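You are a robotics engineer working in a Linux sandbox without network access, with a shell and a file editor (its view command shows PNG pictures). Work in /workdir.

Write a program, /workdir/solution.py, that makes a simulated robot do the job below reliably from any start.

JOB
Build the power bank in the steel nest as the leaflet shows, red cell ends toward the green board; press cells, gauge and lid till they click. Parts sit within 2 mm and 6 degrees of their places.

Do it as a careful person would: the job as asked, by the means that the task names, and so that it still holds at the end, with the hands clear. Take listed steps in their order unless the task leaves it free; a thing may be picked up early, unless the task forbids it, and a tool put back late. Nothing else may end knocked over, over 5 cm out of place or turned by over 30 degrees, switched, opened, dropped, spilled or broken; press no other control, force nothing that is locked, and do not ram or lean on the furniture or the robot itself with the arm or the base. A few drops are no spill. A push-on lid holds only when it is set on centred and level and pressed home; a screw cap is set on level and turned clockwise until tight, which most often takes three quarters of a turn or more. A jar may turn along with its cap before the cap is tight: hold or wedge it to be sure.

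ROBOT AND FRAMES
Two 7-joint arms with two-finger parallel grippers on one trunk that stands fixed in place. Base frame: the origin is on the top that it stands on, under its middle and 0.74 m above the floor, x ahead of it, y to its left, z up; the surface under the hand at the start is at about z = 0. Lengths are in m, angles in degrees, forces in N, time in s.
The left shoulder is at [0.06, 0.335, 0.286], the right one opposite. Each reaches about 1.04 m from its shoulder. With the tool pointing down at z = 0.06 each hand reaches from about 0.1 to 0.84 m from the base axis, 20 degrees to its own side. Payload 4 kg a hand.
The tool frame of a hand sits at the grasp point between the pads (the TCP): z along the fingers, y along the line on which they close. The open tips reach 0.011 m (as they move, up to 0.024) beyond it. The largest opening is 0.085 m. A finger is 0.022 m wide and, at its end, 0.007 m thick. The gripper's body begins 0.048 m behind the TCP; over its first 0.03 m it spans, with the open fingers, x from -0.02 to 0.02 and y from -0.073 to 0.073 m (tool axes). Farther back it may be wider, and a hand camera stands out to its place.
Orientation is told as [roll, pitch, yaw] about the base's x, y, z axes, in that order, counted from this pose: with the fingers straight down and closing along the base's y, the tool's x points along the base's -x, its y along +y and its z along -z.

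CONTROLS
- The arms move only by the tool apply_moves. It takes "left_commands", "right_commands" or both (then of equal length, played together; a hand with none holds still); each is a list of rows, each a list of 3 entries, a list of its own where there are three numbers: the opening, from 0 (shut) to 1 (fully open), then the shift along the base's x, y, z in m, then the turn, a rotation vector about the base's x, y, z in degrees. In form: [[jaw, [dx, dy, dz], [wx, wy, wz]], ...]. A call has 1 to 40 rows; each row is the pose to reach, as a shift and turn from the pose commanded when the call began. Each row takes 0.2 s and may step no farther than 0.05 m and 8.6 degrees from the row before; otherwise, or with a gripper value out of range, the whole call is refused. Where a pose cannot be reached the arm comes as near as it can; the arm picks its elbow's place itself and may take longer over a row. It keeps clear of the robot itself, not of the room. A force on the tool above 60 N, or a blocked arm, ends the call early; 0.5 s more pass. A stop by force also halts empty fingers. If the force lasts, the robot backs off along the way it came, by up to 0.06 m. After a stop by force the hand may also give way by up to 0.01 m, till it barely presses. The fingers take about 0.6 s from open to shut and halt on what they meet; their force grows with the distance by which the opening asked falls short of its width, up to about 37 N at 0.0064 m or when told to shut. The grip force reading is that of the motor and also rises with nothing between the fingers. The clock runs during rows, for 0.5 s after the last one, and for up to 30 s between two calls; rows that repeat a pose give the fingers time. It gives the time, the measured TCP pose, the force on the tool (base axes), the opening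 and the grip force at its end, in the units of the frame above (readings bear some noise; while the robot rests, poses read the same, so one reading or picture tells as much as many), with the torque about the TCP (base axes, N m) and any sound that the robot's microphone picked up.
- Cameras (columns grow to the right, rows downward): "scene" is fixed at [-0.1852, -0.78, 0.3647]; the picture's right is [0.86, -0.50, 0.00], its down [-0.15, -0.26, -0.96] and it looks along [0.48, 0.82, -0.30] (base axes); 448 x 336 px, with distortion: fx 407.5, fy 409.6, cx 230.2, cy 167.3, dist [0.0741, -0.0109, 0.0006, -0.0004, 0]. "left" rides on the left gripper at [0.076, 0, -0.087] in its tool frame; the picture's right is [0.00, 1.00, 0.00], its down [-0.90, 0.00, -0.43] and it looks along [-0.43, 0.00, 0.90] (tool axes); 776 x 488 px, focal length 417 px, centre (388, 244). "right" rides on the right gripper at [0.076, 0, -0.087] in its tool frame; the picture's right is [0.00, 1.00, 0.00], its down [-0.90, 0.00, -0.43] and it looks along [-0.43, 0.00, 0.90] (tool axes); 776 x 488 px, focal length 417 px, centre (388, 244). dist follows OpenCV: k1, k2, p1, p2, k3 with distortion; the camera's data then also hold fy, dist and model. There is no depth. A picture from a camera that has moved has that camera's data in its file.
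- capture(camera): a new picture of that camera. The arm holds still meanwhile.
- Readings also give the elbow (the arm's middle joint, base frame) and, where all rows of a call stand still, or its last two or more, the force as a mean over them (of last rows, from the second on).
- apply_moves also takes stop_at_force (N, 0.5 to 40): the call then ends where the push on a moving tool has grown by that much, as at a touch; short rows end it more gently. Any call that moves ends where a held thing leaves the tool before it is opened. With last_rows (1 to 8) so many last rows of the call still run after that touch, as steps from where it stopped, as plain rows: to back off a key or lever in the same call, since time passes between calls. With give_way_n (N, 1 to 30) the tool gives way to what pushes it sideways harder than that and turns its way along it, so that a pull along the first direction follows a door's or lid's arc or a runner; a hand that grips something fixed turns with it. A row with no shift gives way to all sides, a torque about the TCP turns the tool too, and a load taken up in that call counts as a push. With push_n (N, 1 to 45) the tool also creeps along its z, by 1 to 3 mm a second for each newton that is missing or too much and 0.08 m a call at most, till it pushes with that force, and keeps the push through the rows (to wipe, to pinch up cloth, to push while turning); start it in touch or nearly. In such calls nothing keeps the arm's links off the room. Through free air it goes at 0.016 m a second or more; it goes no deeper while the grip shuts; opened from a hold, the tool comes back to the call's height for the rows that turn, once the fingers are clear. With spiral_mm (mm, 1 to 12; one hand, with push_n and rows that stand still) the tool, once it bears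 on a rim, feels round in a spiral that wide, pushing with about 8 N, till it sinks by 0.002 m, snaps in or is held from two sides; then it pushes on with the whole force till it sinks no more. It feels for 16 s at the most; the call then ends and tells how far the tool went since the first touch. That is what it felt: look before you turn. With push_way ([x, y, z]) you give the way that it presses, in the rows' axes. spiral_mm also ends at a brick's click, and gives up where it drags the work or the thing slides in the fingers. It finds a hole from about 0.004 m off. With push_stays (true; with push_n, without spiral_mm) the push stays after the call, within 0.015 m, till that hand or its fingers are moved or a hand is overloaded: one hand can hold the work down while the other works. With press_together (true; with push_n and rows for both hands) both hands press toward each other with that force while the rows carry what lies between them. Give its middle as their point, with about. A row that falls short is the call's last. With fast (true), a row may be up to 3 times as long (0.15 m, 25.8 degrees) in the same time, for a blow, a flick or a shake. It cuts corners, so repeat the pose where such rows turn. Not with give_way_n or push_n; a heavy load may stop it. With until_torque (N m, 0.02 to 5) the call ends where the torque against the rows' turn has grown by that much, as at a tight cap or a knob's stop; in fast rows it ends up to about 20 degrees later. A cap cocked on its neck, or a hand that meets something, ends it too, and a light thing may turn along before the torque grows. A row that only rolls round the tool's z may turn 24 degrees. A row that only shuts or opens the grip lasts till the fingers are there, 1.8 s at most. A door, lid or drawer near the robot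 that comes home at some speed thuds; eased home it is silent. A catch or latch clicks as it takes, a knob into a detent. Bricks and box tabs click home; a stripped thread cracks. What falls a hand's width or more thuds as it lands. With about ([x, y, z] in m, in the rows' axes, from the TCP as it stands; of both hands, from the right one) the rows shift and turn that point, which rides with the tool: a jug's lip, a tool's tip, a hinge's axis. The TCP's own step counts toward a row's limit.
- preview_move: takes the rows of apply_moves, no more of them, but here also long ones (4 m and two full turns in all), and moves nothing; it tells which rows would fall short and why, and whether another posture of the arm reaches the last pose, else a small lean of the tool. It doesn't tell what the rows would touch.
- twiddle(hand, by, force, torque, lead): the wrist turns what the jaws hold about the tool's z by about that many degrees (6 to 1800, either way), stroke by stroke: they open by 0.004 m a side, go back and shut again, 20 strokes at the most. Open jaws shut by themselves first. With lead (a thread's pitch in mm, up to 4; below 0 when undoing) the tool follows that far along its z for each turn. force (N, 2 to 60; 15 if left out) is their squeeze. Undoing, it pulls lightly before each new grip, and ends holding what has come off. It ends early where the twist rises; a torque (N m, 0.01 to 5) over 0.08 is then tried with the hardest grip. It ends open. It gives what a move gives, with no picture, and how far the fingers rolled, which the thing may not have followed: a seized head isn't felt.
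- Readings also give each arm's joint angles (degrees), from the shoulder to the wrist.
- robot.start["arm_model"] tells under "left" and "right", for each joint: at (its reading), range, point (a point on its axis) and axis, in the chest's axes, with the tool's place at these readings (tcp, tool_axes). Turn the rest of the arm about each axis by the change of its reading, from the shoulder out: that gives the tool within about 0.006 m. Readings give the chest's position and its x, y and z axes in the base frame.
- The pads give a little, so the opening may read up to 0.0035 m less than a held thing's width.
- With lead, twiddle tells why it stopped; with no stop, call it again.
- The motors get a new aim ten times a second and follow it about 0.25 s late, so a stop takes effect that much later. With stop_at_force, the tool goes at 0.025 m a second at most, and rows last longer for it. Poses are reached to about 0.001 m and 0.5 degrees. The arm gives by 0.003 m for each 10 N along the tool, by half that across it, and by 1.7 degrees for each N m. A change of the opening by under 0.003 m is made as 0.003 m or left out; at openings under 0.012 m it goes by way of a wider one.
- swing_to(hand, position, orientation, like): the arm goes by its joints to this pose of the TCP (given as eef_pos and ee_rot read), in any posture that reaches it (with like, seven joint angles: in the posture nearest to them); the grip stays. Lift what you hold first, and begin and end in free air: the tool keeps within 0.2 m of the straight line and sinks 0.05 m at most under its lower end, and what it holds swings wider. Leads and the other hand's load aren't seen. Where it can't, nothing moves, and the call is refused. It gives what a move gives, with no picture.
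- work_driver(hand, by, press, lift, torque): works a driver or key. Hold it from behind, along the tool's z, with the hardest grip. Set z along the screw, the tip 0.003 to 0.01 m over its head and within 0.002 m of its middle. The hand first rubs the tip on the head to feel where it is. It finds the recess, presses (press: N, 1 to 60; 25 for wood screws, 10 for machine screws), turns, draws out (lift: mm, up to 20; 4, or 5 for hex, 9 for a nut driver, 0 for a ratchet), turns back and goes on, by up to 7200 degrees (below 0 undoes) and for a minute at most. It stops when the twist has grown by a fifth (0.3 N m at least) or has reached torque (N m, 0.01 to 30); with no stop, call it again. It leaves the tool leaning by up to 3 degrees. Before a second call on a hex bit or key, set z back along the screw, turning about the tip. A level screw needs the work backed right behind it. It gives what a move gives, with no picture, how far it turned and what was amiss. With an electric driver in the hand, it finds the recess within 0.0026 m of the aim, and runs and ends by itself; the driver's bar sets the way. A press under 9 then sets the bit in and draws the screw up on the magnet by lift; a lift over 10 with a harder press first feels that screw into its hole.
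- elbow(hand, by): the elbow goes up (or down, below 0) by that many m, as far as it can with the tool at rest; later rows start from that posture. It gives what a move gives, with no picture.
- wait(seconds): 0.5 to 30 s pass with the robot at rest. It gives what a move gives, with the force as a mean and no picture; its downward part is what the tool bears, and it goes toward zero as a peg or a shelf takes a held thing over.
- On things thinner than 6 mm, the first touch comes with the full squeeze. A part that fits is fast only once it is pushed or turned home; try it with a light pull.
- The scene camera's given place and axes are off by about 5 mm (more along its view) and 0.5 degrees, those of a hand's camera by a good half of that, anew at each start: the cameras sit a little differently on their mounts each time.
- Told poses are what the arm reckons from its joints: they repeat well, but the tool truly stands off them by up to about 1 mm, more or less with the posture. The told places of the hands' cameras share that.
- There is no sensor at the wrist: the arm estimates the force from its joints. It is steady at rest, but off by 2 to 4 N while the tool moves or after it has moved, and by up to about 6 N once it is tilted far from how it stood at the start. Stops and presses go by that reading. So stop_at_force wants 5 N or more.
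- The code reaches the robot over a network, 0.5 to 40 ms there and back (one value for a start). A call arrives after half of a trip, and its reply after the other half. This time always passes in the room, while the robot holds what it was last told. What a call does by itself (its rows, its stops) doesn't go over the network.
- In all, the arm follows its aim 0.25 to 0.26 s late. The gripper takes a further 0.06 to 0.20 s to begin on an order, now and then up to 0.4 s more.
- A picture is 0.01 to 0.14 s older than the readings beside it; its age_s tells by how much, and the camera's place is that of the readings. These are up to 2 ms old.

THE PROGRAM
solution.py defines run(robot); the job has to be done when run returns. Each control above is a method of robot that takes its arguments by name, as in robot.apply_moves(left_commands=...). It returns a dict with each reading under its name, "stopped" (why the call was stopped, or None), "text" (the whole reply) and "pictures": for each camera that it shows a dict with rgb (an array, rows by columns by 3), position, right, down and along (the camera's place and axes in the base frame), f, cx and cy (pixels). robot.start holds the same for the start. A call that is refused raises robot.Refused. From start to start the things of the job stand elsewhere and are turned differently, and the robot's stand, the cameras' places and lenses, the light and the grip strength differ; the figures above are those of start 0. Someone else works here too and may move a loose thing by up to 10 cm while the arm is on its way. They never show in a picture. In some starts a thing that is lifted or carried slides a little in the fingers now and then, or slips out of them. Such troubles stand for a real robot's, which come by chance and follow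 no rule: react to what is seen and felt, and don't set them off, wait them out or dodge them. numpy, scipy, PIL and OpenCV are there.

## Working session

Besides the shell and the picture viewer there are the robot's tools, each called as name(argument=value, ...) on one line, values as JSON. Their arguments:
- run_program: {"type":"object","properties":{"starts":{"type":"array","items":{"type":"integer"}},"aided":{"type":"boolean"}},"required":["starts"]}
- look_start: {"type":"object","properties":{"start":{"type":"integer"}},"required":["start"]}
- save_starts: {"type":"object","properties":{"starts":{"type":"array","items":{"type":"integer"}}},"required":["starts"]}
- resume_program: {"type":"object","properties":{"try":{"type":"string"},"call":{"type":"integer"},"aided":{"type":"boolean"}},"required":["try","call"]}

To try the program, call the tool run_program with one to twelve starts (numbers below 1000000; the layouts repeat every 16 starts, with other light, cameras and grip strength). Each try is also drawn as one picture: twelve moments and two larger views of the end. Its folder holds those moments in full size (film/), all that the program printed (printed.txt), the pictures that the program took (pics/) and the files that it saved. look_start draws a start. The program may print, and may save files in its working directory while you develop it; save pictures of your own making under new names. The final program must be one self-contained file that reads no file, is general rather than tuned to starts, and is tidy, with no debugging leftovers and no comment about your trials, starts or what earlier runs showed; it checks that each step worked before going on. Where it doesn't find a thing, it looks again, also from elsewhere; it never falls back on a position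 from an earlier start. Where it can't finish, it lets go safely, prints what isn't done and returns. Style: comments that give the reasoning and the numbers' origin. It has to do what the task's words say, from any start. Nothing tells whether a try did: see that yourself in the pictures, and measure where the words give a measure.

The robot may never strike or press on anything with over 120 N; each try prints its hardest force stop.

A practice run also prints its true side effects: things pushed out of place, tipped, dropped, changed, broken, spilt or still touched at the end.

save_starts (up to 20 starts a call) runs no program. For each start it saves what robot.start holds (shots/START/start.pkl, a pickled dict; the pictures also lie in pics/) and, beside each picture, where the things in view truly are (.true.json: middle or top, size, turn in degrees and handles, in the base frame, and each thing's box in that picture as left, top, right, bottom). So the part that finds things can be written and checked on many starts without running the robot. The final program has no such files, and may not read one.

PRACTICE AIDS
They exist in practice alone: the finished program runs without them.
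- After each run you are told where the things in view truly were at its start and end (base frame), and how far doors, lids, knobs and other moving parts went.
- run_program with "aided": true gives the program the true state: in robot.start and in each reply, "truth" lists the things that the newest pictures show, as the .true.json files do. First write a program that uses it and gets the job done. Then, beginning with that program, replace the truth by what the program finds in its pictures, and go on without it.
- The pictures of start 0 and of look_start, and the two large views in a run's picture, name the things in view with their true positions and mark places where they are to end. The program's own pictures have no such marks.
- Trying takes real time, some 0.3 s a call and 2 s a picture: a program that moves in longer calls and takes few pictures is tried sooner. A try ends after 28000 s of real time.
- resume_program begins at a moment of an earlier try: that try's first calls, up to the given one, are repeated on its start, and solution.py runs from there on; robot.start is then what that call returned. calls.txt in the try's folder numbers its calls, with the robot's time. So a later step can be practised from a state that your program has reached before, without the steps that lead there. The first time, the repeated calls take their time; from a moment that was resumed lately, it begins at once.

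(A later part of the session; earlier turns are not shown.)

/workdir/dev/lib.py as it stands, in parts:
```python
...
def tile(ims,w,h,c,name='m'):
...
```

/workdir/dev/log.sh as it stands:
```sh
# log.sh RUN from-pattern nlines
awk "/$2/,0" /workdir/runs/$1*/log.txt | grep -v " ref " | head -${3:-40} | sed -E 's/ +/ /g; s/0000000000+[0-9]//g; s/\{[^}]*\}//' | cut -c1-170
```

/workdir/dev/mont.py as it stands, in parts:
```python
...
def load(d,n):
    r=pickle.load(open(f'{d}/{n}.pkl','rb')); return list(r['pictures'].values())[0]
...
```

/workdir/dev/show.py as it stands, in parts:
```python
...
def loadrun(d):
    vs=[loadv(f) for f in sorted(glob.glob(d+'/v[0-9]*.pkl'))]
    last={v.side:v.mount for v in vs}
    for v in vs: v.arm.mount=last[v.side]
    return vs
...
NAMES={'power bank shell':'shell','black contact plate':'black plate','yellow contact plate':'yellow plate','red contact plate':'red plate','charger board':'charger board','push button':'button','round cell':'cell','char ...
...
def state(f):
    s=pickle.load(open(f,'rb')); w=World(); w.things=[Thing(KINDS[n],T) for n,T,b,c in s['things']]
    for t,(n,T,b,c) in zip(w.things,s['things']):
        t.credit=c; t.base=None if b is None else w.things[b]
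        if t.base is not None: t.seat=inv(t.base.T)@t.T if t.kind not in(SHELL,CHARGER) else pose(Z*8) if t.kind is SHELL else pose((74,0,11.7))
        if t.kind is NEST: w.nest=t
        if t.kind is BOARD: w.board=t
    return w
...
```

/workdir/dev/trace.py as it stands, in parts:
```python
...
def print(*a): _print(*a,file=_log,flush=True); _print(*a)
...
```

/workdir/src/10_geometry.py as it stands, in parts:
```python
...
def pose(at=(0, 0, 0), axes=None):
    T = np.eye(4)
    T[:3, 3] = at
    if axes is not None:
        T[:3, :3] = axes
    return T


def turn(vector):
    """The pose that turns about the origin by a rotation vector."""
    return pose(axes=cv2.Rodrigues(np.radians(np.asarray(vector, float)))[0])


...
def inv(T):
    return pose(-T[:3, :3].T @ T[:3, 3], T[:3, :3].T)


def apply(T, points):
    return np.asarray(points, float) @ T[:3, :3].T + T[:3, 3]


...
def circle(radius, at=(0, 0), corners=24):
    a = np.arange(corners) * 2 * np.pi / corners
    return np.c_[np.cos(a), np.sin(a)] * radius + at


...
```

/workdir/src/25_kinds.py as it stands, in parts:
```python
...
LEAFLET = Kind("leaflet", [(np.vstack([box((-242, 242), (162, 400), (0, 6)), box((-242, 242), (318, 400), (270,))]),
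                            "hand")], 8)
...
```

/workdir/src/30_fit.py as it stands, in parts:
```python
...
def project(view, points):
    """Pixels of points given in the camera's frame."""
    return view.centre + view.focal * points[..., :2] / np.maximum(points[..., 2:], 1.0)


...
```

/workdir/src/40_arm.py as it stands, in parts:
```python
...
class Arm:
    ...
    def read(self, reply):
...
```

```bash
cd /workdir; cat > dev/t2.py <<'E'
exec(open('/workdir/dev/show.py').read())
for s in range(16):
    T={}
    for f in glob.glob(f'shots/{s}/pics/*.true.json'):
        for t in json.load(open(f))['things']: T.setdefault(t['name'],[]).append(t)
    b=T['battery job board'][0]; B=pose(1000*np.array(b['centre'])*[1,1,0])@turn(Z*b['yaw'])
    l=T.get('power bank leaflet',[None])[0]
    far=sorted({(tuple(apply(inv(B),1000*np.array(t['centre']))[:2].round().astype(int).tolist()),n.split()[0][:3]+n.split()[-1][:3],int(t['yaw']-b['yaw'])) for n in T for t in T[n] if n in NAMES and apply(inv(B),1000*np.array(t['centre']))[1]>112})
    print(s,l and (apply(inv(B),1000*np.array(l['centre'])).round(),l['yaw']-b['yaw'],l['size'],l['tilt']),far)
d='runs/016_start1'; vs=loadrun(d)[:7]; w=state(sorted(glob.glob(d+'/state*'))[0]); ims=[]
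for v in vs[1:5]:
    im=np.clip(v.rgb,0,255).astype(np.uint8).copy()
    for P,c in ((LEAFLET.model.points,(255,0,255)),):
        q=apply(inv(v.camera)@w.board.T,P); 
        for u in project(v,q[q[:,2]>30]): cv2.circle(im,tuple(np.clip(u,-99,999).astype(int)),2,c,-1)
    ims.append(im)
tile(ims,620,390,2)
E
export OMP_NUM_THREADS=1; python3 dev/t2.py;  bash dev/log.sh 016_start1 "===== shell" 12;  bash dev/log.sh 016_start1 "===== red" 34
```

```text
0 (array([-27., 267., 133.]), 1.0, [0.42, 0.193, 0.265], 0) [((-208, 128), 'roucel', -23), ((198, 150), 'yelpla', -88), ((252, 120), 'redpla', 67)]
1 (array([ 20., 263., 133.]), -1.0, [0.42, 0.193, 0.265], 0) [((-180, 120), 'roucel', -15)]
2 (array([  0., 267., 133.]), 0.0, [0.42, 0.193, 0.265], 0) [((-200, 124), 'roucel', 115)]
3 (array([ -8., 270., 133.]), 1.0, [0.42, 0.193, 0.265], 0) [((27, 114), 'powshe', 179)]
4 (array([  0., 267., 133.]), 0.0, [0.42, 0.193, 0.265], 0) [((-126, 120), 'roucel', 264), ((199, 127), 'blapla', -26)]
5 (array([  0., 267., 133.]), 0.0, [0.42, 0.193, 0.265], 0) [((-154, 130), 'roucel', 213), ((279, 134), 'redpla', -4)]
6 (array([ 13., 267., 133.]), 1.0, [0.42, 0.193, 0.265], 0) [((-139, 112), 'roucel', 50), ((263, 156), 'redpla', 171)]
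7 (array([ -2., 262., 133.]), 0.0, [0.42, 0.193, 0.265], 0) [((-159, 136), 'blapla', 62)]
8 (array([  0., 267., 133.]), 0.0, [0.42, 0.193, 0.265], 0) [((-148, 137), 'roucel', 171), ((197, 113), 'yelpla', 72), ((206, 152), 'pusbut', 180)]
9 (array([ 20., 264., 133.]), 1.0, [0.42, 0.193, 0.265], 0) [((14, 118), 'powshe', 0)]
10 (array([  0., 267., 133.]), 0.0, [0.42, 0.193, 0.265], 0) [((-321, 152), 'roucel', 58), ((159, 132), 'yelpla', -76)]
11 (array([  0., 267., 133.]), 0.0, [0.42, 0.193, 0.265], 0) [((-299, 118), 'roucel', 79)]
12 (array([ 17., 265., 133.]), 0.0, [0.42, 0.193, 0.265], 0) [((-147, 124), 'roucel', -20)]
13 (array([  0., 267., 133.]), 0.0, [0.42, 0.193, 0.265], 0) [((-166, 121), 'roucel', 139), ((220, 151), 'blapla', 93)]
14 (array([  0., 267., 133.]), 0.0, [0.42, 0.193, 0.265], 0) [((-175, 139), 'roucel', 169), ((211, 135), 'yelpla', -16)]
15 (array([  0., 267., 133.]), 0.0, [0.42, 0.193, 0.265], 0) [((182, 139), 'yelpla', 109), ((260, 154), 'redpla', 240)]
[37 v6 12s] ===== shell
[45 v8 13s] fits 1 [(3666, 0.82, 0)]
[45 v8 18s] fits 12 [(3662, 0.82, 0), (3662, 0.82, 0), (1696, 0.49, 0), (1696, 0.49, 0), (213, 0.44, 3)]
[45 v8 20s] seen shell at [411.1 -64. 8. ] in nest [ -0.02 105.74 0.17] [-0.1 0. -0. ] left true-est [-0.1 -0. -0.2] yaw -90.0 tilt 0
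[45 v8 20s] plan left w 50 pen 0 open 64 yaw -270 tilt 0 stage None
[48 v9 20s] last look 0.04 [-2.21 -0.26 -0.11 -0.56 -0.09 -0.97]
shell: the shell has moved
[54 v11 21s] fits 1 []
[54 v11 23s] fits 4 [(2883, 0.81, 0), (2882, 0.81, 0), (1204, 0.44, 0), (1203, 0.44, 0)]
[54 v11 25s] seen shell at [379.4 -23.5 7.9] in nest [-40.58 74.08 0.17] [-0. 0. -0.9] left true-est [-0.4 -0.5 -0.2] yaw -91.0 tilt 0
[54 v11 25s] plan left w 50 pen 2 open 64 yaw 89 tilt 0 stage None
[57 v12 25s] last look 0.84 [ 0.16 -0.13 0.13 -0.08 0. -0. ]
[201 v29 45s] ===== red plate
[209 v31 45s] fits 1 [(792, 0.8, 74)]
[209 v31 45s] fits 11 [(786, 0.8, 103), (783, 0.8, 103), (782, 0.81, 103), (738, 0.8, 76), (710, 0.79, 76)]
[209 v31 46s] seen red plate at [ 366.9 -338.8 8.6] in nest [274.8 61.3 1.73] [ 84.3 48.3 -123.9] left true-est [ 0.1 -0.2 -0.6] yaw -103.0 tilt 100
[209 v31 48s] plan left w 44.7 pen 2.6 open 58.7 yaw -230 tilt 39 stage [213.54 -64.06 18.4 ]
[214 v32 48s] last look 0.85 [ 0.02 -0.06 0.23 -0.16 -0.13 0.09]
[221 v32 48s] lower ()  short 0.49 F [-0.8 -0.3 1. ] open 58.9 
[223 v32 48s] picked 45.3 14.9
[230 v33 48s] load 8 0.73 [ 0.03 -0.01 -0.12 0.06 0.37 -0.15] 0.17 
[230 v33 48s] load 30 0.74 [-0.01 -0.02 -0.07 -0.05 1.41 -0.26] 0.26 true-est [ 0.2 -0.2 0.4] yaw -29.0 tilt 174
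[234 v33 48s] lower ()  short 0.19 F [-1.4 -0.6 1.9] open 45.3 
[241 v33 48s] lower ()  short 3.28 F [-2. -0.9 1.8] open 45.3 
[250 v35 49s] fits 1 [(532, 0.81, 1)]
[250 v35 49s] fits 4 [(533, 0.82, 1), (533, 0.82, 1)]
[250 v35 49s] seen red plate at [214.3 -64.3 16.8] in nest [ 0.05 -91.2 9.35] [-0.1 -0.6 60.8] left true-est [-0.3 0.3 0.2] yaw -29.0 tilt 180
[250 v35 50s] plan left w 3 pen 0 open 17 yaw 61 tilt 0 stage None
[254 v36 50s] last look 0.78 [-0.09 -0.18 0.05 0.1 -0.13 -0.1 ]
[262 v36 50s] lower ()  short -0.27 F [ 0.3 -0.7 -0.3] open 17.0 
[264 v36 50s] picked 3.1 -0.9
[270 v37 50s] load 8 0.51 [ 0.16 0.01 0.01 -0.06 -0.13 -0.03] 0.26 
[270 v37 50s] load 30 0.51 [ 0.55 0.04 -0.51 -0.19 0.14 -0.06] 1.04 true-est [-0.3 -0.1 0.6] yaw -90.0 tilt 179
[281 v37 51s] lower ()  short 0.79 F [-0.8 0. 3.1] open 2.8 
[289 v39 52s] fits 1 [(396, 0.71, 0)]
[289 v39 52s] fits 2 [(396, 0.71, 0), (396, 0.71, 0)]
[289 v39 53s] seen red plate at [ 306. -117.3 25.6] in nest [53.14 0.6 18.04] [ 0.1 -0.4 -0.1] left true-est [-0. 0.3 0.4] yaw -90.0 tilt 180
[289 v39 53s] DONE red plate
[289 v39 53s] ===== cell
[295 v41 53s] fits 1 [(666, 0.79, 4)]
[295 v41 54s] fits 4 [(672, 0.79, 0), (672, 0.79, 0), (456, 0.6, 2), (456, 0.6, 2)]
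[295 v41 54s] seen cell at [288.7 130.9 16.9] in nest [-195.02 -16.25 7.59] [ -0.6 -0.1 179.8] left true-est [0.3 0.1 0.1] yaw 90.0 tilt 3
[295 v41 54s] plan left w 18.12 pen 0 open 32.12 yaw 90 tilt 0 stage None
[299 v42 54s] last look 0.82 [ 0.12 0.05 0.08 0.02 -0. 0.06]
[307 v42 54s] lower ()  short -0.06 F [-1.8 -0.1 0.1] open 31.9 
[309 v42 54s] picked 18.0 16.8
```

```bash
cd /workdir && wc -l src/*.py dev/*.py && cat src/10_geometry.py src/25_kinds.py
```

```text
   171 src/10_geometry.py
   138 src/20_models.py
   111 src/25_kinds.py
   168 src/30_fit.py
   185 src/40_arm.py
   317 src/50_find.py
   179 src/60_moves.py
   137 src/70_plan.py
   247 src/80_job.py
    63 dev/ba.py
    32 dev/base0.py
    13 dev/crop.py
     8 dev/ed.py
    43 dev/fingers.py
    15 dev/holders.py
     9 dev/hooks.py
    25 dev/iktest.py
    22 dev/lib.py
    43 dev/measure.py
     9 dev/measure2.py
     9 dev/mont.py
    15 dev/ortho.py
   107 dev/phys.py
    39 dev/phys2.py
    59 dev/physlib.py
   100 dev/pm.py
    37 dev/show.py
     8 dev/surv.py
    13 dev/t1.py
    17 dev/t2.py
    79 dev/trace.py
  2418 total
import itertools

import cv2
import numpy as np
from scipy.ndimage import gaussian_filter1d, maximum_filter1d
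from scipy.spatial import ConvexHull, cKDTree
from scipy.spatial.distance import cdist
from scipy.spatial.transform import Rotation

# ------------------------------------------------------------------ geometry
# Lengths are in mm and angles in degrees; a pose is a 4 x 4 matrix.

X, Y, Z = np.eye(3)


def pose(at=(0, 0, 0), axes=None):
    T = np.eye(4)
    T[:3, 3] = at
    if axes is not None:
        T[:3, :3] = axes
    return T


def turn(vector):
    """The pose that turns about the origin by a rotation vector."""
    return pose(axes=cv2.Rodrigues(np.radians(np.asarray(vector, float)))[0])


def turn_of(T):
    return Rotation.from_matrix(T[:3, :3]).as_rotvec(degrees=True)


def inv(T):
    return pose(-T[:3, :3].T @ T[:3, 3], T[:3, :3].T)


def apply(T, points):
    return np.asarray(points, float) @ T[:3, :3].T + T[:3, 3]


def nudged(T, change):
    """T shifted by change[:3] and turned about its own origin by change[3:], in its parent's axes."""
    return pose(T[:3, 3] + change[:3], turn(change[3:])[:3, :3] @ T[:3, :3])


def change_between(A, B):
    """The change for which nudged(A, change) is B."""
    return np.r_[B[:3, 3] - A[:3, 3], turn_of(B @ inv(A))]


def shifted(T, by):
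    return pose(by) @ T


def norm(v):
    return np.linalg.norm(v, axis=-1)


def unit(v):
    return v / np.maximum(norm(v), 1e-9)[..., None]


def heading(v):
    return np.degrees(np.arctan2(v[1], v[0]))


def angle_between(a, b):
    return np.degrees(np.arccos(np.clip(unit(a) @ unit(b), -1, 1)))


def rounded(half_x, half_y, radius=0.0, at=(0, 0), pieces=4):
    """The outline of a rectangle with round corners; a circle where all three sizes agree."""
    points = []
    for k, (sx, sy) in enumerate([(1, 1), (-1, 1), (-1, -1), (1, -1)]):
        for a in np.radians(90 * k + np.linspace(0, 90, pieces + 1 if radius else 1)):
            points.append([at[0] + sx * (half_x - radius) + radius * np.cos(a),
                           at[1] + sy * (half_y - radius) + radius * np.sin(a)])
    return np.array(points)


def circle(radius, at=(0, 0), corners=24):
    a = np.arange(corners) * 2 * np.pi / corners
    return np.c_[np.cos(a), np.sin(a)] * radius + at


def loft(*layers):
    """The corners of a convex solid from its (outline, height) layers."""
    return np.vstack([np.c_[outline, np.full(len(outline), z)] for outline, z in layers])


def prism(outline, low, high):
    return loft((outline, low), (outline, high))


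def box(xs, ys, zs):
    return np.array(list(itertools.product(xs, ys, zs)), float)


def wall(outer, inner, low, high):
    """A ring between two outlines, cut into convex pieces."""
    return [prism(np.array([outer[k - 1], outer[k], inner[k], inner[k - 1]]), low, high)
            for k in range(len(outer))]


class Model:
    """A thing as a union of coloured convex solids, with sample points along their edges."""

    def __init__(self, solids, step=1.0):
        """solids: (corners, colour name) or (corners, colour name, False) if its edges aren't to be matched."""
        self.solids = [np.asarray(s[0], float) for s in solids]
        self.colours = np.array([COLOURS[s[1]] for s in solids], float)
        planes, self.first, samples = [], [], []
        for corners, solid in zip(self.solids, solids):
            hull = ConvexHull(corners)
            self.first.append(sum(len(p) for p in planes))
            planes.append(hull.equations[np.unique(hull.equations.round(4) + 0.0, axis=0, return_index=True)[1]])
            if len(solid) == 2:
                samples += self._samples(corners, hull, step)
        self.planes = np.vstack(planes).astype(np.float32)
        self.owner = np.repeat(np.arange(len(solids)), [len(p) for p in planes])
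        everything = np.vstack(self.solids)
        self.corners = everything[ConvexHull(everything).vertices]
        self.low, self.high = everything.min(0), everything.max(0)
        if samples:
            # The two rims of a paint-thin solid coincide: the upper one is enough.
            columns = [np.array(c) for c in zip(*sorted(samples, key=lambda sample: -sample[0][2]))]
            keep = np.unique((columns[0] * 4 + 0.37).round(), axis=0, return_index=True)[1]
            self.points, self.tangents, self.faces, self.spans = [c[keep] for c in columns]
            self.probes = np.vstack([self.points, everything])  # the points that are tested for overlap

    @staticmethod
    def _samples(corners, hull, step):
        found = []
        for f, neighbours in enumerate(hull.neighbors):
            for k, g in enumerate(neighbours):
                faces = hull.equations[[f, g], :3]
                i, j = np.delete(hull.simplices[f], k)
                length = norm(corners[j] - corners[i])
                if g > f and faces[0] @ faces[1] < 0.9999 and length > 0.4:
                    count = max(1, round(length / step))
                    for s in (np.arange(count) + 0.5) / count:
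                        found.append((corners[i] * (1 - s) + corners[j] * s, (corners[j] - corners[i]) / length,
                                      faces, length / count))
        return found

    def cast(self, origin, rays):
        """Where rays from one point first meet the thing: the distance in ray lengths and the face."""
        depth, face = np.full(len(rays), np.inf), np.zeros(len(rays), int)
        with np.errstate(divide="ignore", invalid="ignore"):
            a, b = (self.low - 0.1 - origin) / rays, (self.high + 0.1 - origin) / rays
            near = np.flatnonzero(np.minimum(a, b).max(1) < np.maximum(a, b).min(1))
            slope = rays[near].astype(np.float32) @ self.planes[:, :3].T
            t = -(self.planes[:, :3] @ origin + self.planes[:, 3]).astype(np.float32) / slope
        if len(near):
            enter = np.where(slope < 0, t, -np.inf)
            inside = np.maximum.reduceat(enter, self.first, axis=1)
            outside = np.minimum.reduceat(np.where(slope < 0, np.inf, t), self.first, axis=1)
            inside[~(inside < outside) | (outside < 0)] = np.inf
            solid = inside.argmin(1)
            depth[near] = inside.min(1)
            face[near] = ((enter == inside.min(1)[:, None]) & (self.owner == solid[:, None])).argmax(1)
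        return depth, face

    def depth_inside(self, points):
        """How deep each point lies in the thing; below 0, at least that far outside."""
        result = -np.maximum(self.low - points, points - self.high).max(1)
        near = np.flatnonzero(result > -12)
        if len(near):
            height = points[near].astype(np.float32) @ self.planes[:, :3].T + self.planes[:, 3]
            result[near] = -np.maximum.reduceat(height, self.first, axis=1).min(1)
        return result


# --------------------------------------------------------------------- parts

class Grip:
    """A hold on a part: the tool's pose in the part's frame and the width between the pads."""

    def __init__(self, tips, yaw, width, tilt=0.0, penalty=0.0):
        """tips is the point midway between the fingertips; at yaw 0 they close along the part's y."""
        self.tool = pose(tips) @ turn(Z * yaw) @ turn(Y * tilt) @ pose(Z * tip_reach(width), FINGERS_DOWN)
        self.width, self.penalty = width, penalty


def grips(yaw, width, heights, offsets=(0,), tilts=(0,)):
    """Holds from above with the camera on either side. Later heights, offsets and tilts are second choices."""
    along = apply(turn(Z * yaw), X)
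    return [Grip(along * offset + Z * height, yaw + side, width, tilt, 2 * i + 2 * (j > 0) + 4 * (k > 0))
            for i, height in enumerate(heights) for j, offset in enumerate(offsets)
            for k, tilt in enumerate(tilts) for side in (0, 180)]


class Kind:
    """A sort of thing: its shape, how it shows and lies, and how it is handled.

    colour: that of the patch by which it is found.
    rests: the turns in which it can lie; the first is the right way up.
    twins, axis: the turns that leave it the same; any turn about the axis does.
    holds: the grips with which it is fitted; pinches: (yaw, width) of those that can turn it over.
    drop: how far above its seat it may be let go and still be led there by slot, pins or rim.
    top: the point on it that is pressed; clicks: whether it has a catch.
    plain: the share of its edges that it shows at least where it lies in the open.
    """

    def __init__(self, name, solids, step=1.0, colour=None, rests=((0, 0, 0),), twins=(), axis=None,
                 holds=(), pinches=(), drop=1.0, top=None, clicks=False, plain=0.5, count=1):
        self.name, self.model, self.colour = name, Model(solids, step), colour
        self.patch = np.vstack([s[0] for s in solids if s[1] == colour] or [self.model.corners])
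        self.patch = self.patch[ConvexHull(self.patch).vertices]
        self.rests, self.twins = [turn(r) for r in rests], [np.eye(4)] + [turn(t) for t in twins]
        self.axis, self.holds, self.pinches = axis, holds, pinches
        self.drop, self.top, self.clicks, self.plain, self.count = drop, top, clicks, plain, count

    def alike(self, T):
        """The poses that put the part in the same place as T."""
        if self.axis is None:
            return [T @ twin for twin in self.twins]
        up = T[2, :3]
        if abs(up @ self.axis) > 0.8:
            return [T @ turn(self.axis * a) for a in range(0, 360, 15)]
        side = X if self.axis is Z else Z
        return [T @ turn(self.axis * np.degrees(np.arctan2(np.cross(side, up) @ self.axis, side @ up)))]

    def difference(self, A, B):
        """The distance and the least angle between two poses of the part."""
        if self.axis is None:
            angle = min(norm(turn_of(inv(A) @ B @ twin)) for twin in self.twins)
        else:
            angle = angle_between(A[:3, :3] @ self.axis, B[:3, :3] @ self.axis)
        return norm(A[:3, 3] - B[:3, 3]), angle


# Tip heights: the pads ride up off a part unless they cover about 4 mm of it, and they have to
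# stay above the rim, the ribs and the parts that are already in. The shell and the lid are taken
# low down, a cell 2 mm under its axis, the charger board by its edges, which stand out over its
# pedestal. The gauge's pads go between the USB sockets and the red plate, so 1.35 mm off its middle.
SHELL = Kind("shell", shell_solids(), 2, "white", holds=grips(0, 50, (2.5, 5), (0, -20, 20), (0, -8, 8)),
             top=(0, 0, 11.2))
LID = Kind("lid", lid_solids(), 2, "white", holds=grips(0, 50, (2.5, 4, 5.5), (0, -20, 20)),
           drop=3.0, top=(0, 0, 11.9), clicks=True)
PLATES = {colour: Kind(colour + " plate", plate_solids(colour), 1, colour,
                       rests=[Y * a for a in (0, 90, 62)] + [X * 90], twins=[X * 180, Y * 180, Z * 180],
                       holds=grips(90, 3, (2.5, 3.8), (0, -4, 4, -12, 12)), pinches=[(0, 44.7), (90, 3)],
                       drop=3.5, top=(0, 0, PLATE_HALF_HEIGHT)) for colour in SLOTS}
CELL = Kind("cell", cell_solids(), 1.5, "blue", rests=[Y * a for a in (0, 90, -90)], axis=X,
            holds=grips(0, 2 * CELL_RADIUS, (-2.2,), (0, -10, 10), (0, -10, 10)), pinches=[(0, 2 * CELL_RADIUS)],
            drop=13.0, top=(0, 0, CELL_RADIUS), clicks=True, count=4)
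CHARGER = Kind("charger board", charger_solids(), 1, "green", rests=[Y * a for a in (0, 90, 180)],
               holds=grips(0, 29.66, (2.2,), (11.5,)) + grips(0, 41.9, (-2.4,), (0, 3)), pinches=[(0, 41.9)],
               drop=3.3, top=(6, 0, 7.85), plain=0.35)
GAUGE = Kind("gauge", gauge_solids(), 0.8, "black", rests=[Y * a for a in (0, 90, 180)] + [X * 90], twins=[Z * 180],
             holds=grips(0, 20, (3.2,), (-1.35,)), pinches=[(0, 20), (90, 12)], drop=2.2, top=(0, 0, 8), clicks=True)
BUTTON = Kind("button", button_solids(), 0.8, "orange", rests=[Y * a for a in (0, 90, 180)], axis=Z,
              holds=grips(90, 10.1, (0.8,), (2.5,)), pinches=[(0, 10.1)], drop=1.6, plain=0.4)
LOOSE = [SHELL, LID, CELL, CHARGER, PLATES["red"], PLATES["yellow"], BUTTON, PLATES["black"], GAUGE]

NEST = Kind("nest", nest_solids(), 2, twins=[Z * 180])
BOARD = Kind("job board", board_solids(), 3)
# In the board's frame: the table, and the leaflet, which leans back behind the board, with room for
# its standing up to 30 mm to either side.
TABLE = Kind("table", [(box((-900, 900), (-600, 420), (-30, 0)), "ground")], 500)
LEAFLET = Kind("leaflet", [(np.vstack([box((-242, 242), (162, 400), (0, 6)), box((-242, 242), (318, 400), (270,))]),
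                            "hand")], 8)
# In the base frame: the arms' feet and the post between them with its bracket.
STAND = Kind("stand", [(prism(circle(52, (60, y), 12), 0, 340), "hand") for y in (-335, 335)]
             + [(box((-60, 90), (-55, 55), (0, 115)), "hand"), (box((-40, 40), (-40, 40), (0, 700)), "hand")], 8)


class Thing:
    def __init__(self, kind, T):
        self.kind, self.T = kind, T
        self.base = self.seat = None  # what it has been fitted to, and its proper pose there
        self.credit = 0.0  # how well it was seen, less what has gone wrong with it
        self.laid = False  # whether the robot has put it there, and so knows which way round it is

    @property
    def body(self):
        return self.kind.model, self.T

    @property
    def corners(self):
        return apply(self.T, self.kind.model.corners)
```

```bash
cd /workdir && cat src/60_moves.py src/70_plan.py
```

```text
# ------------------------------------------------------------- getting about

TRAVEL_HEIGHT = 50.0  # for the lowest point of hand and load; the finished power bank stands 42 mm high
LOOK_SLANT = 17.0  # from the vertical: the middle of what an upright hand's camera sees beside the fingers
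ROOM = (660.0, 420.0)  # the walls stand about this far to the side of the board's middle and behind it


def upright(at, yaw):
    return pose(at) @ turn(Z * yaw) @ pose(axes=FINGERS_DOWN)


def yaw_of(tool):
    return heading(tool[:3, 1]) - 90


def wrapped(angle):
    return (angle + 180) % 360 - 180


def sweep(start, goal, spin, step):
    """Rows of at most step mm and step / 5 degrees from one pose to another that turn by spin about the vertical."""
    rest = change_between(start, nudged(goal, np.r_[0, 0, 0, -spin * Z]))
    count = int(max(norm(rest[:3]), 5 * (abs(spin) + norm(rest[3:]))) / step) + 1
    return [nudged(nudged(start, rest * s), np.r_[0, 0, 0, s * spin * Z]) for s in np.arange(1, count + 1) / count]


class Mover:
    """Takes the hands about without meeting the things, the walls or each other, and has them look round."""

    def __init__(self, robot):
        self.arms = [Arm(robot, side) for side in ("left", "right")]
        self.active = self.arms[0]
        self.world = World()

    def bulk(self, arm, tool):
        load = [] if arm.load is None else [(arm.load.kind.model, tool @ arm.load.T)]
        return hand_bulk(tool, max(arm.jaw, arm.opening)) + load

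    def in_room(self, balls):
        if self.world.board is None:
            return True
        local = apply(inv(self.world.board.T), balls)
        return np.abs(local[:, 0]).max() < ROOM[0] - 55 and local[:, 1].max() < ROOM[1] - 55

    def reaches(self, arm, tool):
        """Whether the arm can take that pose, with room for the open hand beside the leaflet and the stand."""
        joints = arm.posture(tool)
        return (joints is not None and self.in_room(arm.balls(joints))
                and self.world.clearance(hand_bulk(tool, FULLY_OPEN), only=(LEAFLET, STAND)) > 8)

    def route(self, arm, goal, avoid=None):
        """The legs (up, across, down) of the lowest clear way to a pose and the balls that the arm sweeps, or None."""
        ending = arm.posture(goal)
        if ending is None:
            return None
        step = 40 if arm.load is None else 25
        spin = wrapped(yaw_of(goal) - yaw_of(arm.aim))
        for extra, spin in itertools.product((0, 50, 120, 220), (spin, spin - 360 * np.sign(spin))):
            ends = []
            for T in (arm.aim, goal):
                lowest = min(apply(P, model.corners)[:, 2].min() for model, P in self.bulk(arm, T))
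                ends.append(shifted(T, Z * max(0, TRAVEL_HEIGHT + extra - lowest)))
            legs = [sweep(arm.aim, ends[0], 0, 15), sweep(*ends, spin, step), sweep(ends[1], goal, 0, 15)]
            postures = [arm.joints]
            for T in sum(legs, []):
                if postures[-1] is not None:
                    postures.append(arm.solve(T, postures[-1]))
            # A way that ends with a joint a whole turn further on goes round the wrong side.
            if postures[-1] is None or np.abs(postures[-1] - ending).max() > 20:
                continue
            balls = np.vstack([arm.balls(joints) for joints in postures[1:]])
            if (self.in_room(balls) and (avoid is None or cdist(balls, avoid).min() > 115)
                    and all(self.world.clearance(self.bulk(arm, T)) > 5 for T in legs[1])):
                return legs, balls
        return None

    def go_along(self, arm, legs, jaw=None):
        """The fingers only move to a new opening once the first leg has taken them up."""
        for leg in legs:
            if len(leg) > 1 or np.abs(change_between(arm.aim, leg[0])).max() > 3:
                for k in range(0, len(leg), 18):  # 18 rows turn by less than half a turn
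                    arm.follow(leg[k:k + 18] + [leg[k:k + 18][-1]])
                    arm.raise_elbow()
            if jaw is not None:
                arm.jaw = jaw
        arm.move(legs[-1][-1])

    def make_way(self, idle, swept, busy):
        """Parks the idle arm high up, close to its shoulder and as far as can be from where the other will go.

        Till the board tells where the walls are, it only draws back along the line on which it stands.
        """
        if cdist(idle.balls(idle.joints), swept).min() > 150:
            return True
        bearings = [heading(idle.aim[:3, 3] - idle.shoulder)] if self.world.board is None else range(-75, 90, 15)
        options = []
        for bearing, twist in itertools.product(bearings, (0, 90, 180, 270)):
            goal = upright((*apply(pose(idle.shoulder) @ turn(Z * bearing), 270 * X)[:2], 470), bearing + twist)
            if self.reaches(idle, goal):
                gap = cdist(idle.balls(idle.posture(goal)), swept).min()
                options.append((min(gap, 230) - 0.1 * abs(wrapped(yaw_of(goal) - yaw_of(idle.aim))), gap, goal))
        for _, gap, goal in sorted(options, key=lambda option: -option[0])[:8]:
            found = gap > 120 and self.route(idle, goal, busy.balls(busy.joints))
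            if found:
                self.go_along(idle, found[0])
                return True
        return False

    def can_travel(self, arm, goal, jaw=None):
        """Takes an arm to a pose if there is a clear way, and tells whether there was."""
        found = self.route(arm, goal)
        if found is None or not self.make_way(self.arms[arm is self.arms[0]], found[1], arm):
            return False
        self.active = arm
        self.go_along(arm, found[0], jaw)
        return True

    def travel(self, arm, goal, jaw=None):
        if not self.can_travel(arm, goal, jaw):
            raise Trouble(f"the {arm.side} arm has no clear way")

    def effort(self, arm, tool):
        """A rough price of getting to a pose: the turn of the hand, and a change of arms."""
        return 0.012 * abs(wrapped(yaw_of(tool) - yaw_of(arm.aim))) + 2 * (arm is not self.active)

    def look_at(self, point, height, across=None, asides=(0,)):
        """Pictures of a point from that far above it, one for each step aside; none if it can't be had.

        across is the heading along which they should be wide.
        """
        options = []
        arms = self.arms if self.active.load is None else [self.active]
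        for arm, twist in itertools.product(arms, range(0, 360, 30)):
            yaw = (yaw_of(arm.aim) if across is None else across + 90) + twist
            back = np.tan(np.radians(LOOK_SLANT)) * height
            tools = [upright(point + Z * height, yaw) @ pose(back * X + aside * Y - CAMERA_MOUNT[:3, 3])
                     for aside in asides]
            tools.sort(key=lambda T: norm((T - arm.aim)[:3, 3]))
            askew = 0 if across is None else 6 * abs(np.sin(np.radians(twist)))
            options.append((self.effort(arm, tools[0]) + askew, arm, tools))
        for _, arm, tools in sorted(options, key=lambda option: option[0]):
            if all(self.reaches(arm, tool) for tool in tools):
                jaw = FULLY_OPEN if arm.load is None else None
                views = [arm.look() for tool in tools if self.can_travel(arm, tool, jaw)]
                if len(views) == len(tools):
                    return views
        return []

    def find_workplace(self):
        """Looks between the robot and where its hands wait, from above the leaflet's top (265 mm).

        The cell cradles alone fit the board either way round, so the nest has to be found on it too.
        """
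        views = [arm.open_views[0] for arm in self.arms]
        ahead = turn(Z * heading(sum(arm.tool[:3, 3] for arm in self.arms)))
        for arm in self.arms:
            arm.move(shifted(arm.aim, Z * max(0, 310 - arm.aim[2, 3])), step=30)
        for spot in ((310, 0), (310, 170), (310, -170), (420, 0), (220, 0), (400, 280), (400, -280)):
            views += self.look_at(apply(ahead, (*spot, 0)), 400, heading(ahead[:3, 1]))
            if self.world.find_board(views) and self.world.find_nest(views):
                return
            self.world = World()
        raise Trouble("the nest wasn't found")

    def survey(self, near=None):
        """Yields pictures all over the board and the table round it, again and again from other sides."""
        board = self.world.board.T
        if near is not None:
            for twist in (0, 90):
                yield from self.look_at(near * [1, 1, 0], 260, yaw_of(self.active.aim) + 90 + twist)
        rounds = [(0, [(x, y) for x, ys in ((-230, (70, -110)), (0, (-110, 70)), (230, (70, -110))) for y in ys]),
                  (90, [(x, y) for y, way in ((20, 1), (-190, -1)) for x in (-390, -130, 130, 390)[::way]]),
                  (45, [(x, y) for x in (-420, -210, 0, 210, 420) for y in (110, -60, -230)])]
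        for twist, spots in rounds:
            spots = [apply(board, (*spot, 0)) for spot in spots]
            for spot in spots if near is None else sorted(spots, key=lambda s: norm(s - near)):
                yield from self.look_at(spot, 290, heading(board[:3, 0]) + twist)


# ------------------------------------------------------------ choosing a grip

SQUEEZE = 3.5  # mm under a part's width: about 20 N
LEAST_OPENING = 12.0  # to get to a smaller one the fingers first open wider


def upward(tool):
    """The steepest way along which the pads slide off what is between them."""
    return unit(Z - tool[:3, 1] * tool[2, 1])


def release_opening(width):
    return max(LEAST_OPENING, width + 4)


def turning_grips(kind, lying, yaw, width):
    """Yields (grip, rest): pinches with a slanted hand that suit a part as it lies and as it will rest.

    The part is turned about the line between the pads, by a quarter turn at the most, toward upright.
    The hand leans to one side before and to the other after it, and the pads cover as much of the
    part as the two floors let them.
    """
    frame = turn(Z * yaw)
    up = (lying @ frame)[2, :3]
    if abs(up[1]) > 0.45:
        return
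    now = np.degrees(np.arctan2(up[0], up[2]))
    then = 0 if abs(now) < 115 else 90 * np.sign(now)
    rest = turn(Y * -then) @ inv(frame)
    grid = box(np.arange(-45, 45, 0.8), (0,), np.arange(-45, 45, 0.8))
    contact = grid[kind.model.depth_inside(apply(frame, grid + Y * (width / 2 - 0.3))) > 0]
    middle = contact.mean(0)
    contact = contact[::len(contact) // 150 + 1]
    spots = middle + box(np.arange(-16, 16, 0.4), (0,), np.arange(-16, 16, 0.4))
    for share, raised in itertools.product((0.5, 0.39, 0.61), (0.4, 1.5, 3.5)):
        tilt = then + share * (now - then)
        pads = apply(turn(Y * tilt), prism(-PAD, -width / 2, width / 2)[:, [0, 2, 1]])
        free = np.ones(len(spots), bool)
        for T, gap in ((lying, raised), (rest, 0.8)):
            height = (T @ frame)[2, :3]
            free &= spots @ height + (pads @ height).min() > (kind.model.corners @ T[2, :3]).min() + gap
        on_pad = (contact - spots[free, None]) @ turn(Y * tilt)[:3, :3]
        cover = np.clip(np.minimum(11 - np.abs(on_pad[..., 0]), on_pad[..., 2]), 0, 3).mean(1)
        if len(cover) and cover.max() > 0.15:
            tips = spots[free][np.argmax(cover - 0.002 * norm(spots[free] - middle))]
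            for side in (1, -1):
                yield Grip(apply(frame, tips), yaw + 90 - 90 * side, width, side * tilt, 1.5 / cover.max()), rest


class Plan:
    """How to take a part, and where to put it down for a new grip if it can't go straight to its seat."""

    def __init__(self, arm, grip, lying, opening, stage):
        self.arm, self.grip, self.lying, self.opening, self.stage = arm, grip, lying, opening, stage


class Planner(Mover):
    def approach(self, part, tool, width):
        """The price of the tightness round a grip, and the opening with which to go down to it."""
        closed = self.world.clearance(hand_bulk(tool, width), [part])
        options = []
        for spare in (14, 9, 5):
            opening = max(LEAST_OPENING, width + spare)
            gap = min([closed] + [self.world.clearance(hand_bulk(shifted(tool, upward(tool) * up), opening), [part])
                                  for up in (0, 8, 18)])
            # A slight overlap may be an error of measure, and the hand feels its way down anyway.
            price = np.inf if gap < -1.5 else 1.5 * max(0, 2 - gap) + 12 * max(0, -gap)
            options.append((price + 0.25 * (14 - spare), opening))
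            if gap > 2 or closed < -1.5:
                break
        return min(options)

    def release_height(self, load, goal):
        """How far above its seat a part must be let go for the fingers to open freely; None if that is too far."""
        height = 0.0
        while height < load.kind.drop + 0.2:
            tool = shifted(goal, Z * height) @ inv(load.T)
            gap = min(self.world.clearance(hand_bulk(tool, opening))
                      for opening in (load.width, release_opening(load.width)))
            if gap > 0.3:
                return height
            height += 0.4 - gap
        return None

    def free_place(self, arm, load, rest, start):
        """A pose on the bare board, with room for the fingers all round, at which this hand can put its load down."""
        board, model = self.world.board.T, load.kind.model
        taken = cKDTree(np.vstack([apply(t.T, t.kind.model.points)[:, :2] for t in self.world.things]))
        rest = shifted(rest, Z * (BOARD_TOP - apply(rest, model.corners)[:, 2].min()))
        options = []
        for x, y, yaw in itertools.product(range(-240, 241, 20), range(-120, 121, 20), range(0, 360, 30)):
            T = board @ pose((x, y, 0)) @ turn(Z * yaw) @ rest
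            room = taken.query(apply(T, model.points[::9])[:, :2])[0].min()
            if room > 16:
                tool = T @ inv(load.T)
                options.append((0.01 * np.hypot(x, y) + 0.2 * max(0, 30 - room)
                                + 0.01 * abs(wrapped(yaw_of(tool) - yaw_of(start))), T, tool))
        for _, T, tool in sorted(options, key=lambda option: option[0])[:150]:
            if (self.reaches(arm, tool) and self.reaches(arm, shifted(tool, Z * 60))
                    and self.world.clearance([(model, shifted(T, Z))]) > 0.5
                    and self.world.clearance(hand_bulk(shifted(tool, Z * 5), load.width + 10)) > 3):
                return T
        return None

    def plan(self, part, goal):
        """The best way to get a part to its seat. Putting it down in between costs more than any second choice."""
        kind = part.kind
        options = []
        for lying in kind.alike(part.T):
            # Of two ways round that look the same, the one nearer to the seat's is taken.
            spin = 0.02 * norm(turn_of(goal @ inv(lying))) * (kind is GAUGE)
            ways = [(grip, rest, 0 if rest is None else 14) for grip in kind.holds for rest in (None, np.eye(4))]
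            if lying[2, 2] < 0.97:
                ways += [(*way, 14) for pinch in kind.pinches for way in turning_grips(kind, lying, *pinch)]
            for (grip, rest, detour), arm in itertools.product(ways, self.arms):
                tool = lying @ grip.tool
                if tool[2, 2] < -0.45 and (rest is not None or lying[2, 2] > 0.8) and abs(tool[2, 1]) < 0.6:
                    price = grip.penalty + detour + spin + self.effort(arm, tool)
                    options.append((price, arm, grip, lying, rest))
        best, least = None, np.inf
        for price, arm, grip, lying, rest in sorted(options, key=lambda option: option[0]):
            tool, load = lying @ grip.tool, Load(kind, inv(grip.tool), grip.width)
            if price >= least:
                break
            poses = [tool] if rest is not None else [tool, goal @ grip.tool]
            if not all(self.reaches(arm, shifted(T, Z * up)) for T in poses for up in (0, 45)):
                continue
            tightness, opening = self.approach(part, tool, grip.width)
            if price + tightness < least:
                stage = None if rest is None else self.free_place(arm, load, rest, tool)
                if (self.release_height(load, goal) if rest is None else stage) is not None:
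                    best, least = Plan(arm, grip, lying, opening, stage), price + tightness
        if best is None:
            raise Trouble(f"the fingers can't get at the {kind.name}")
        return best
```

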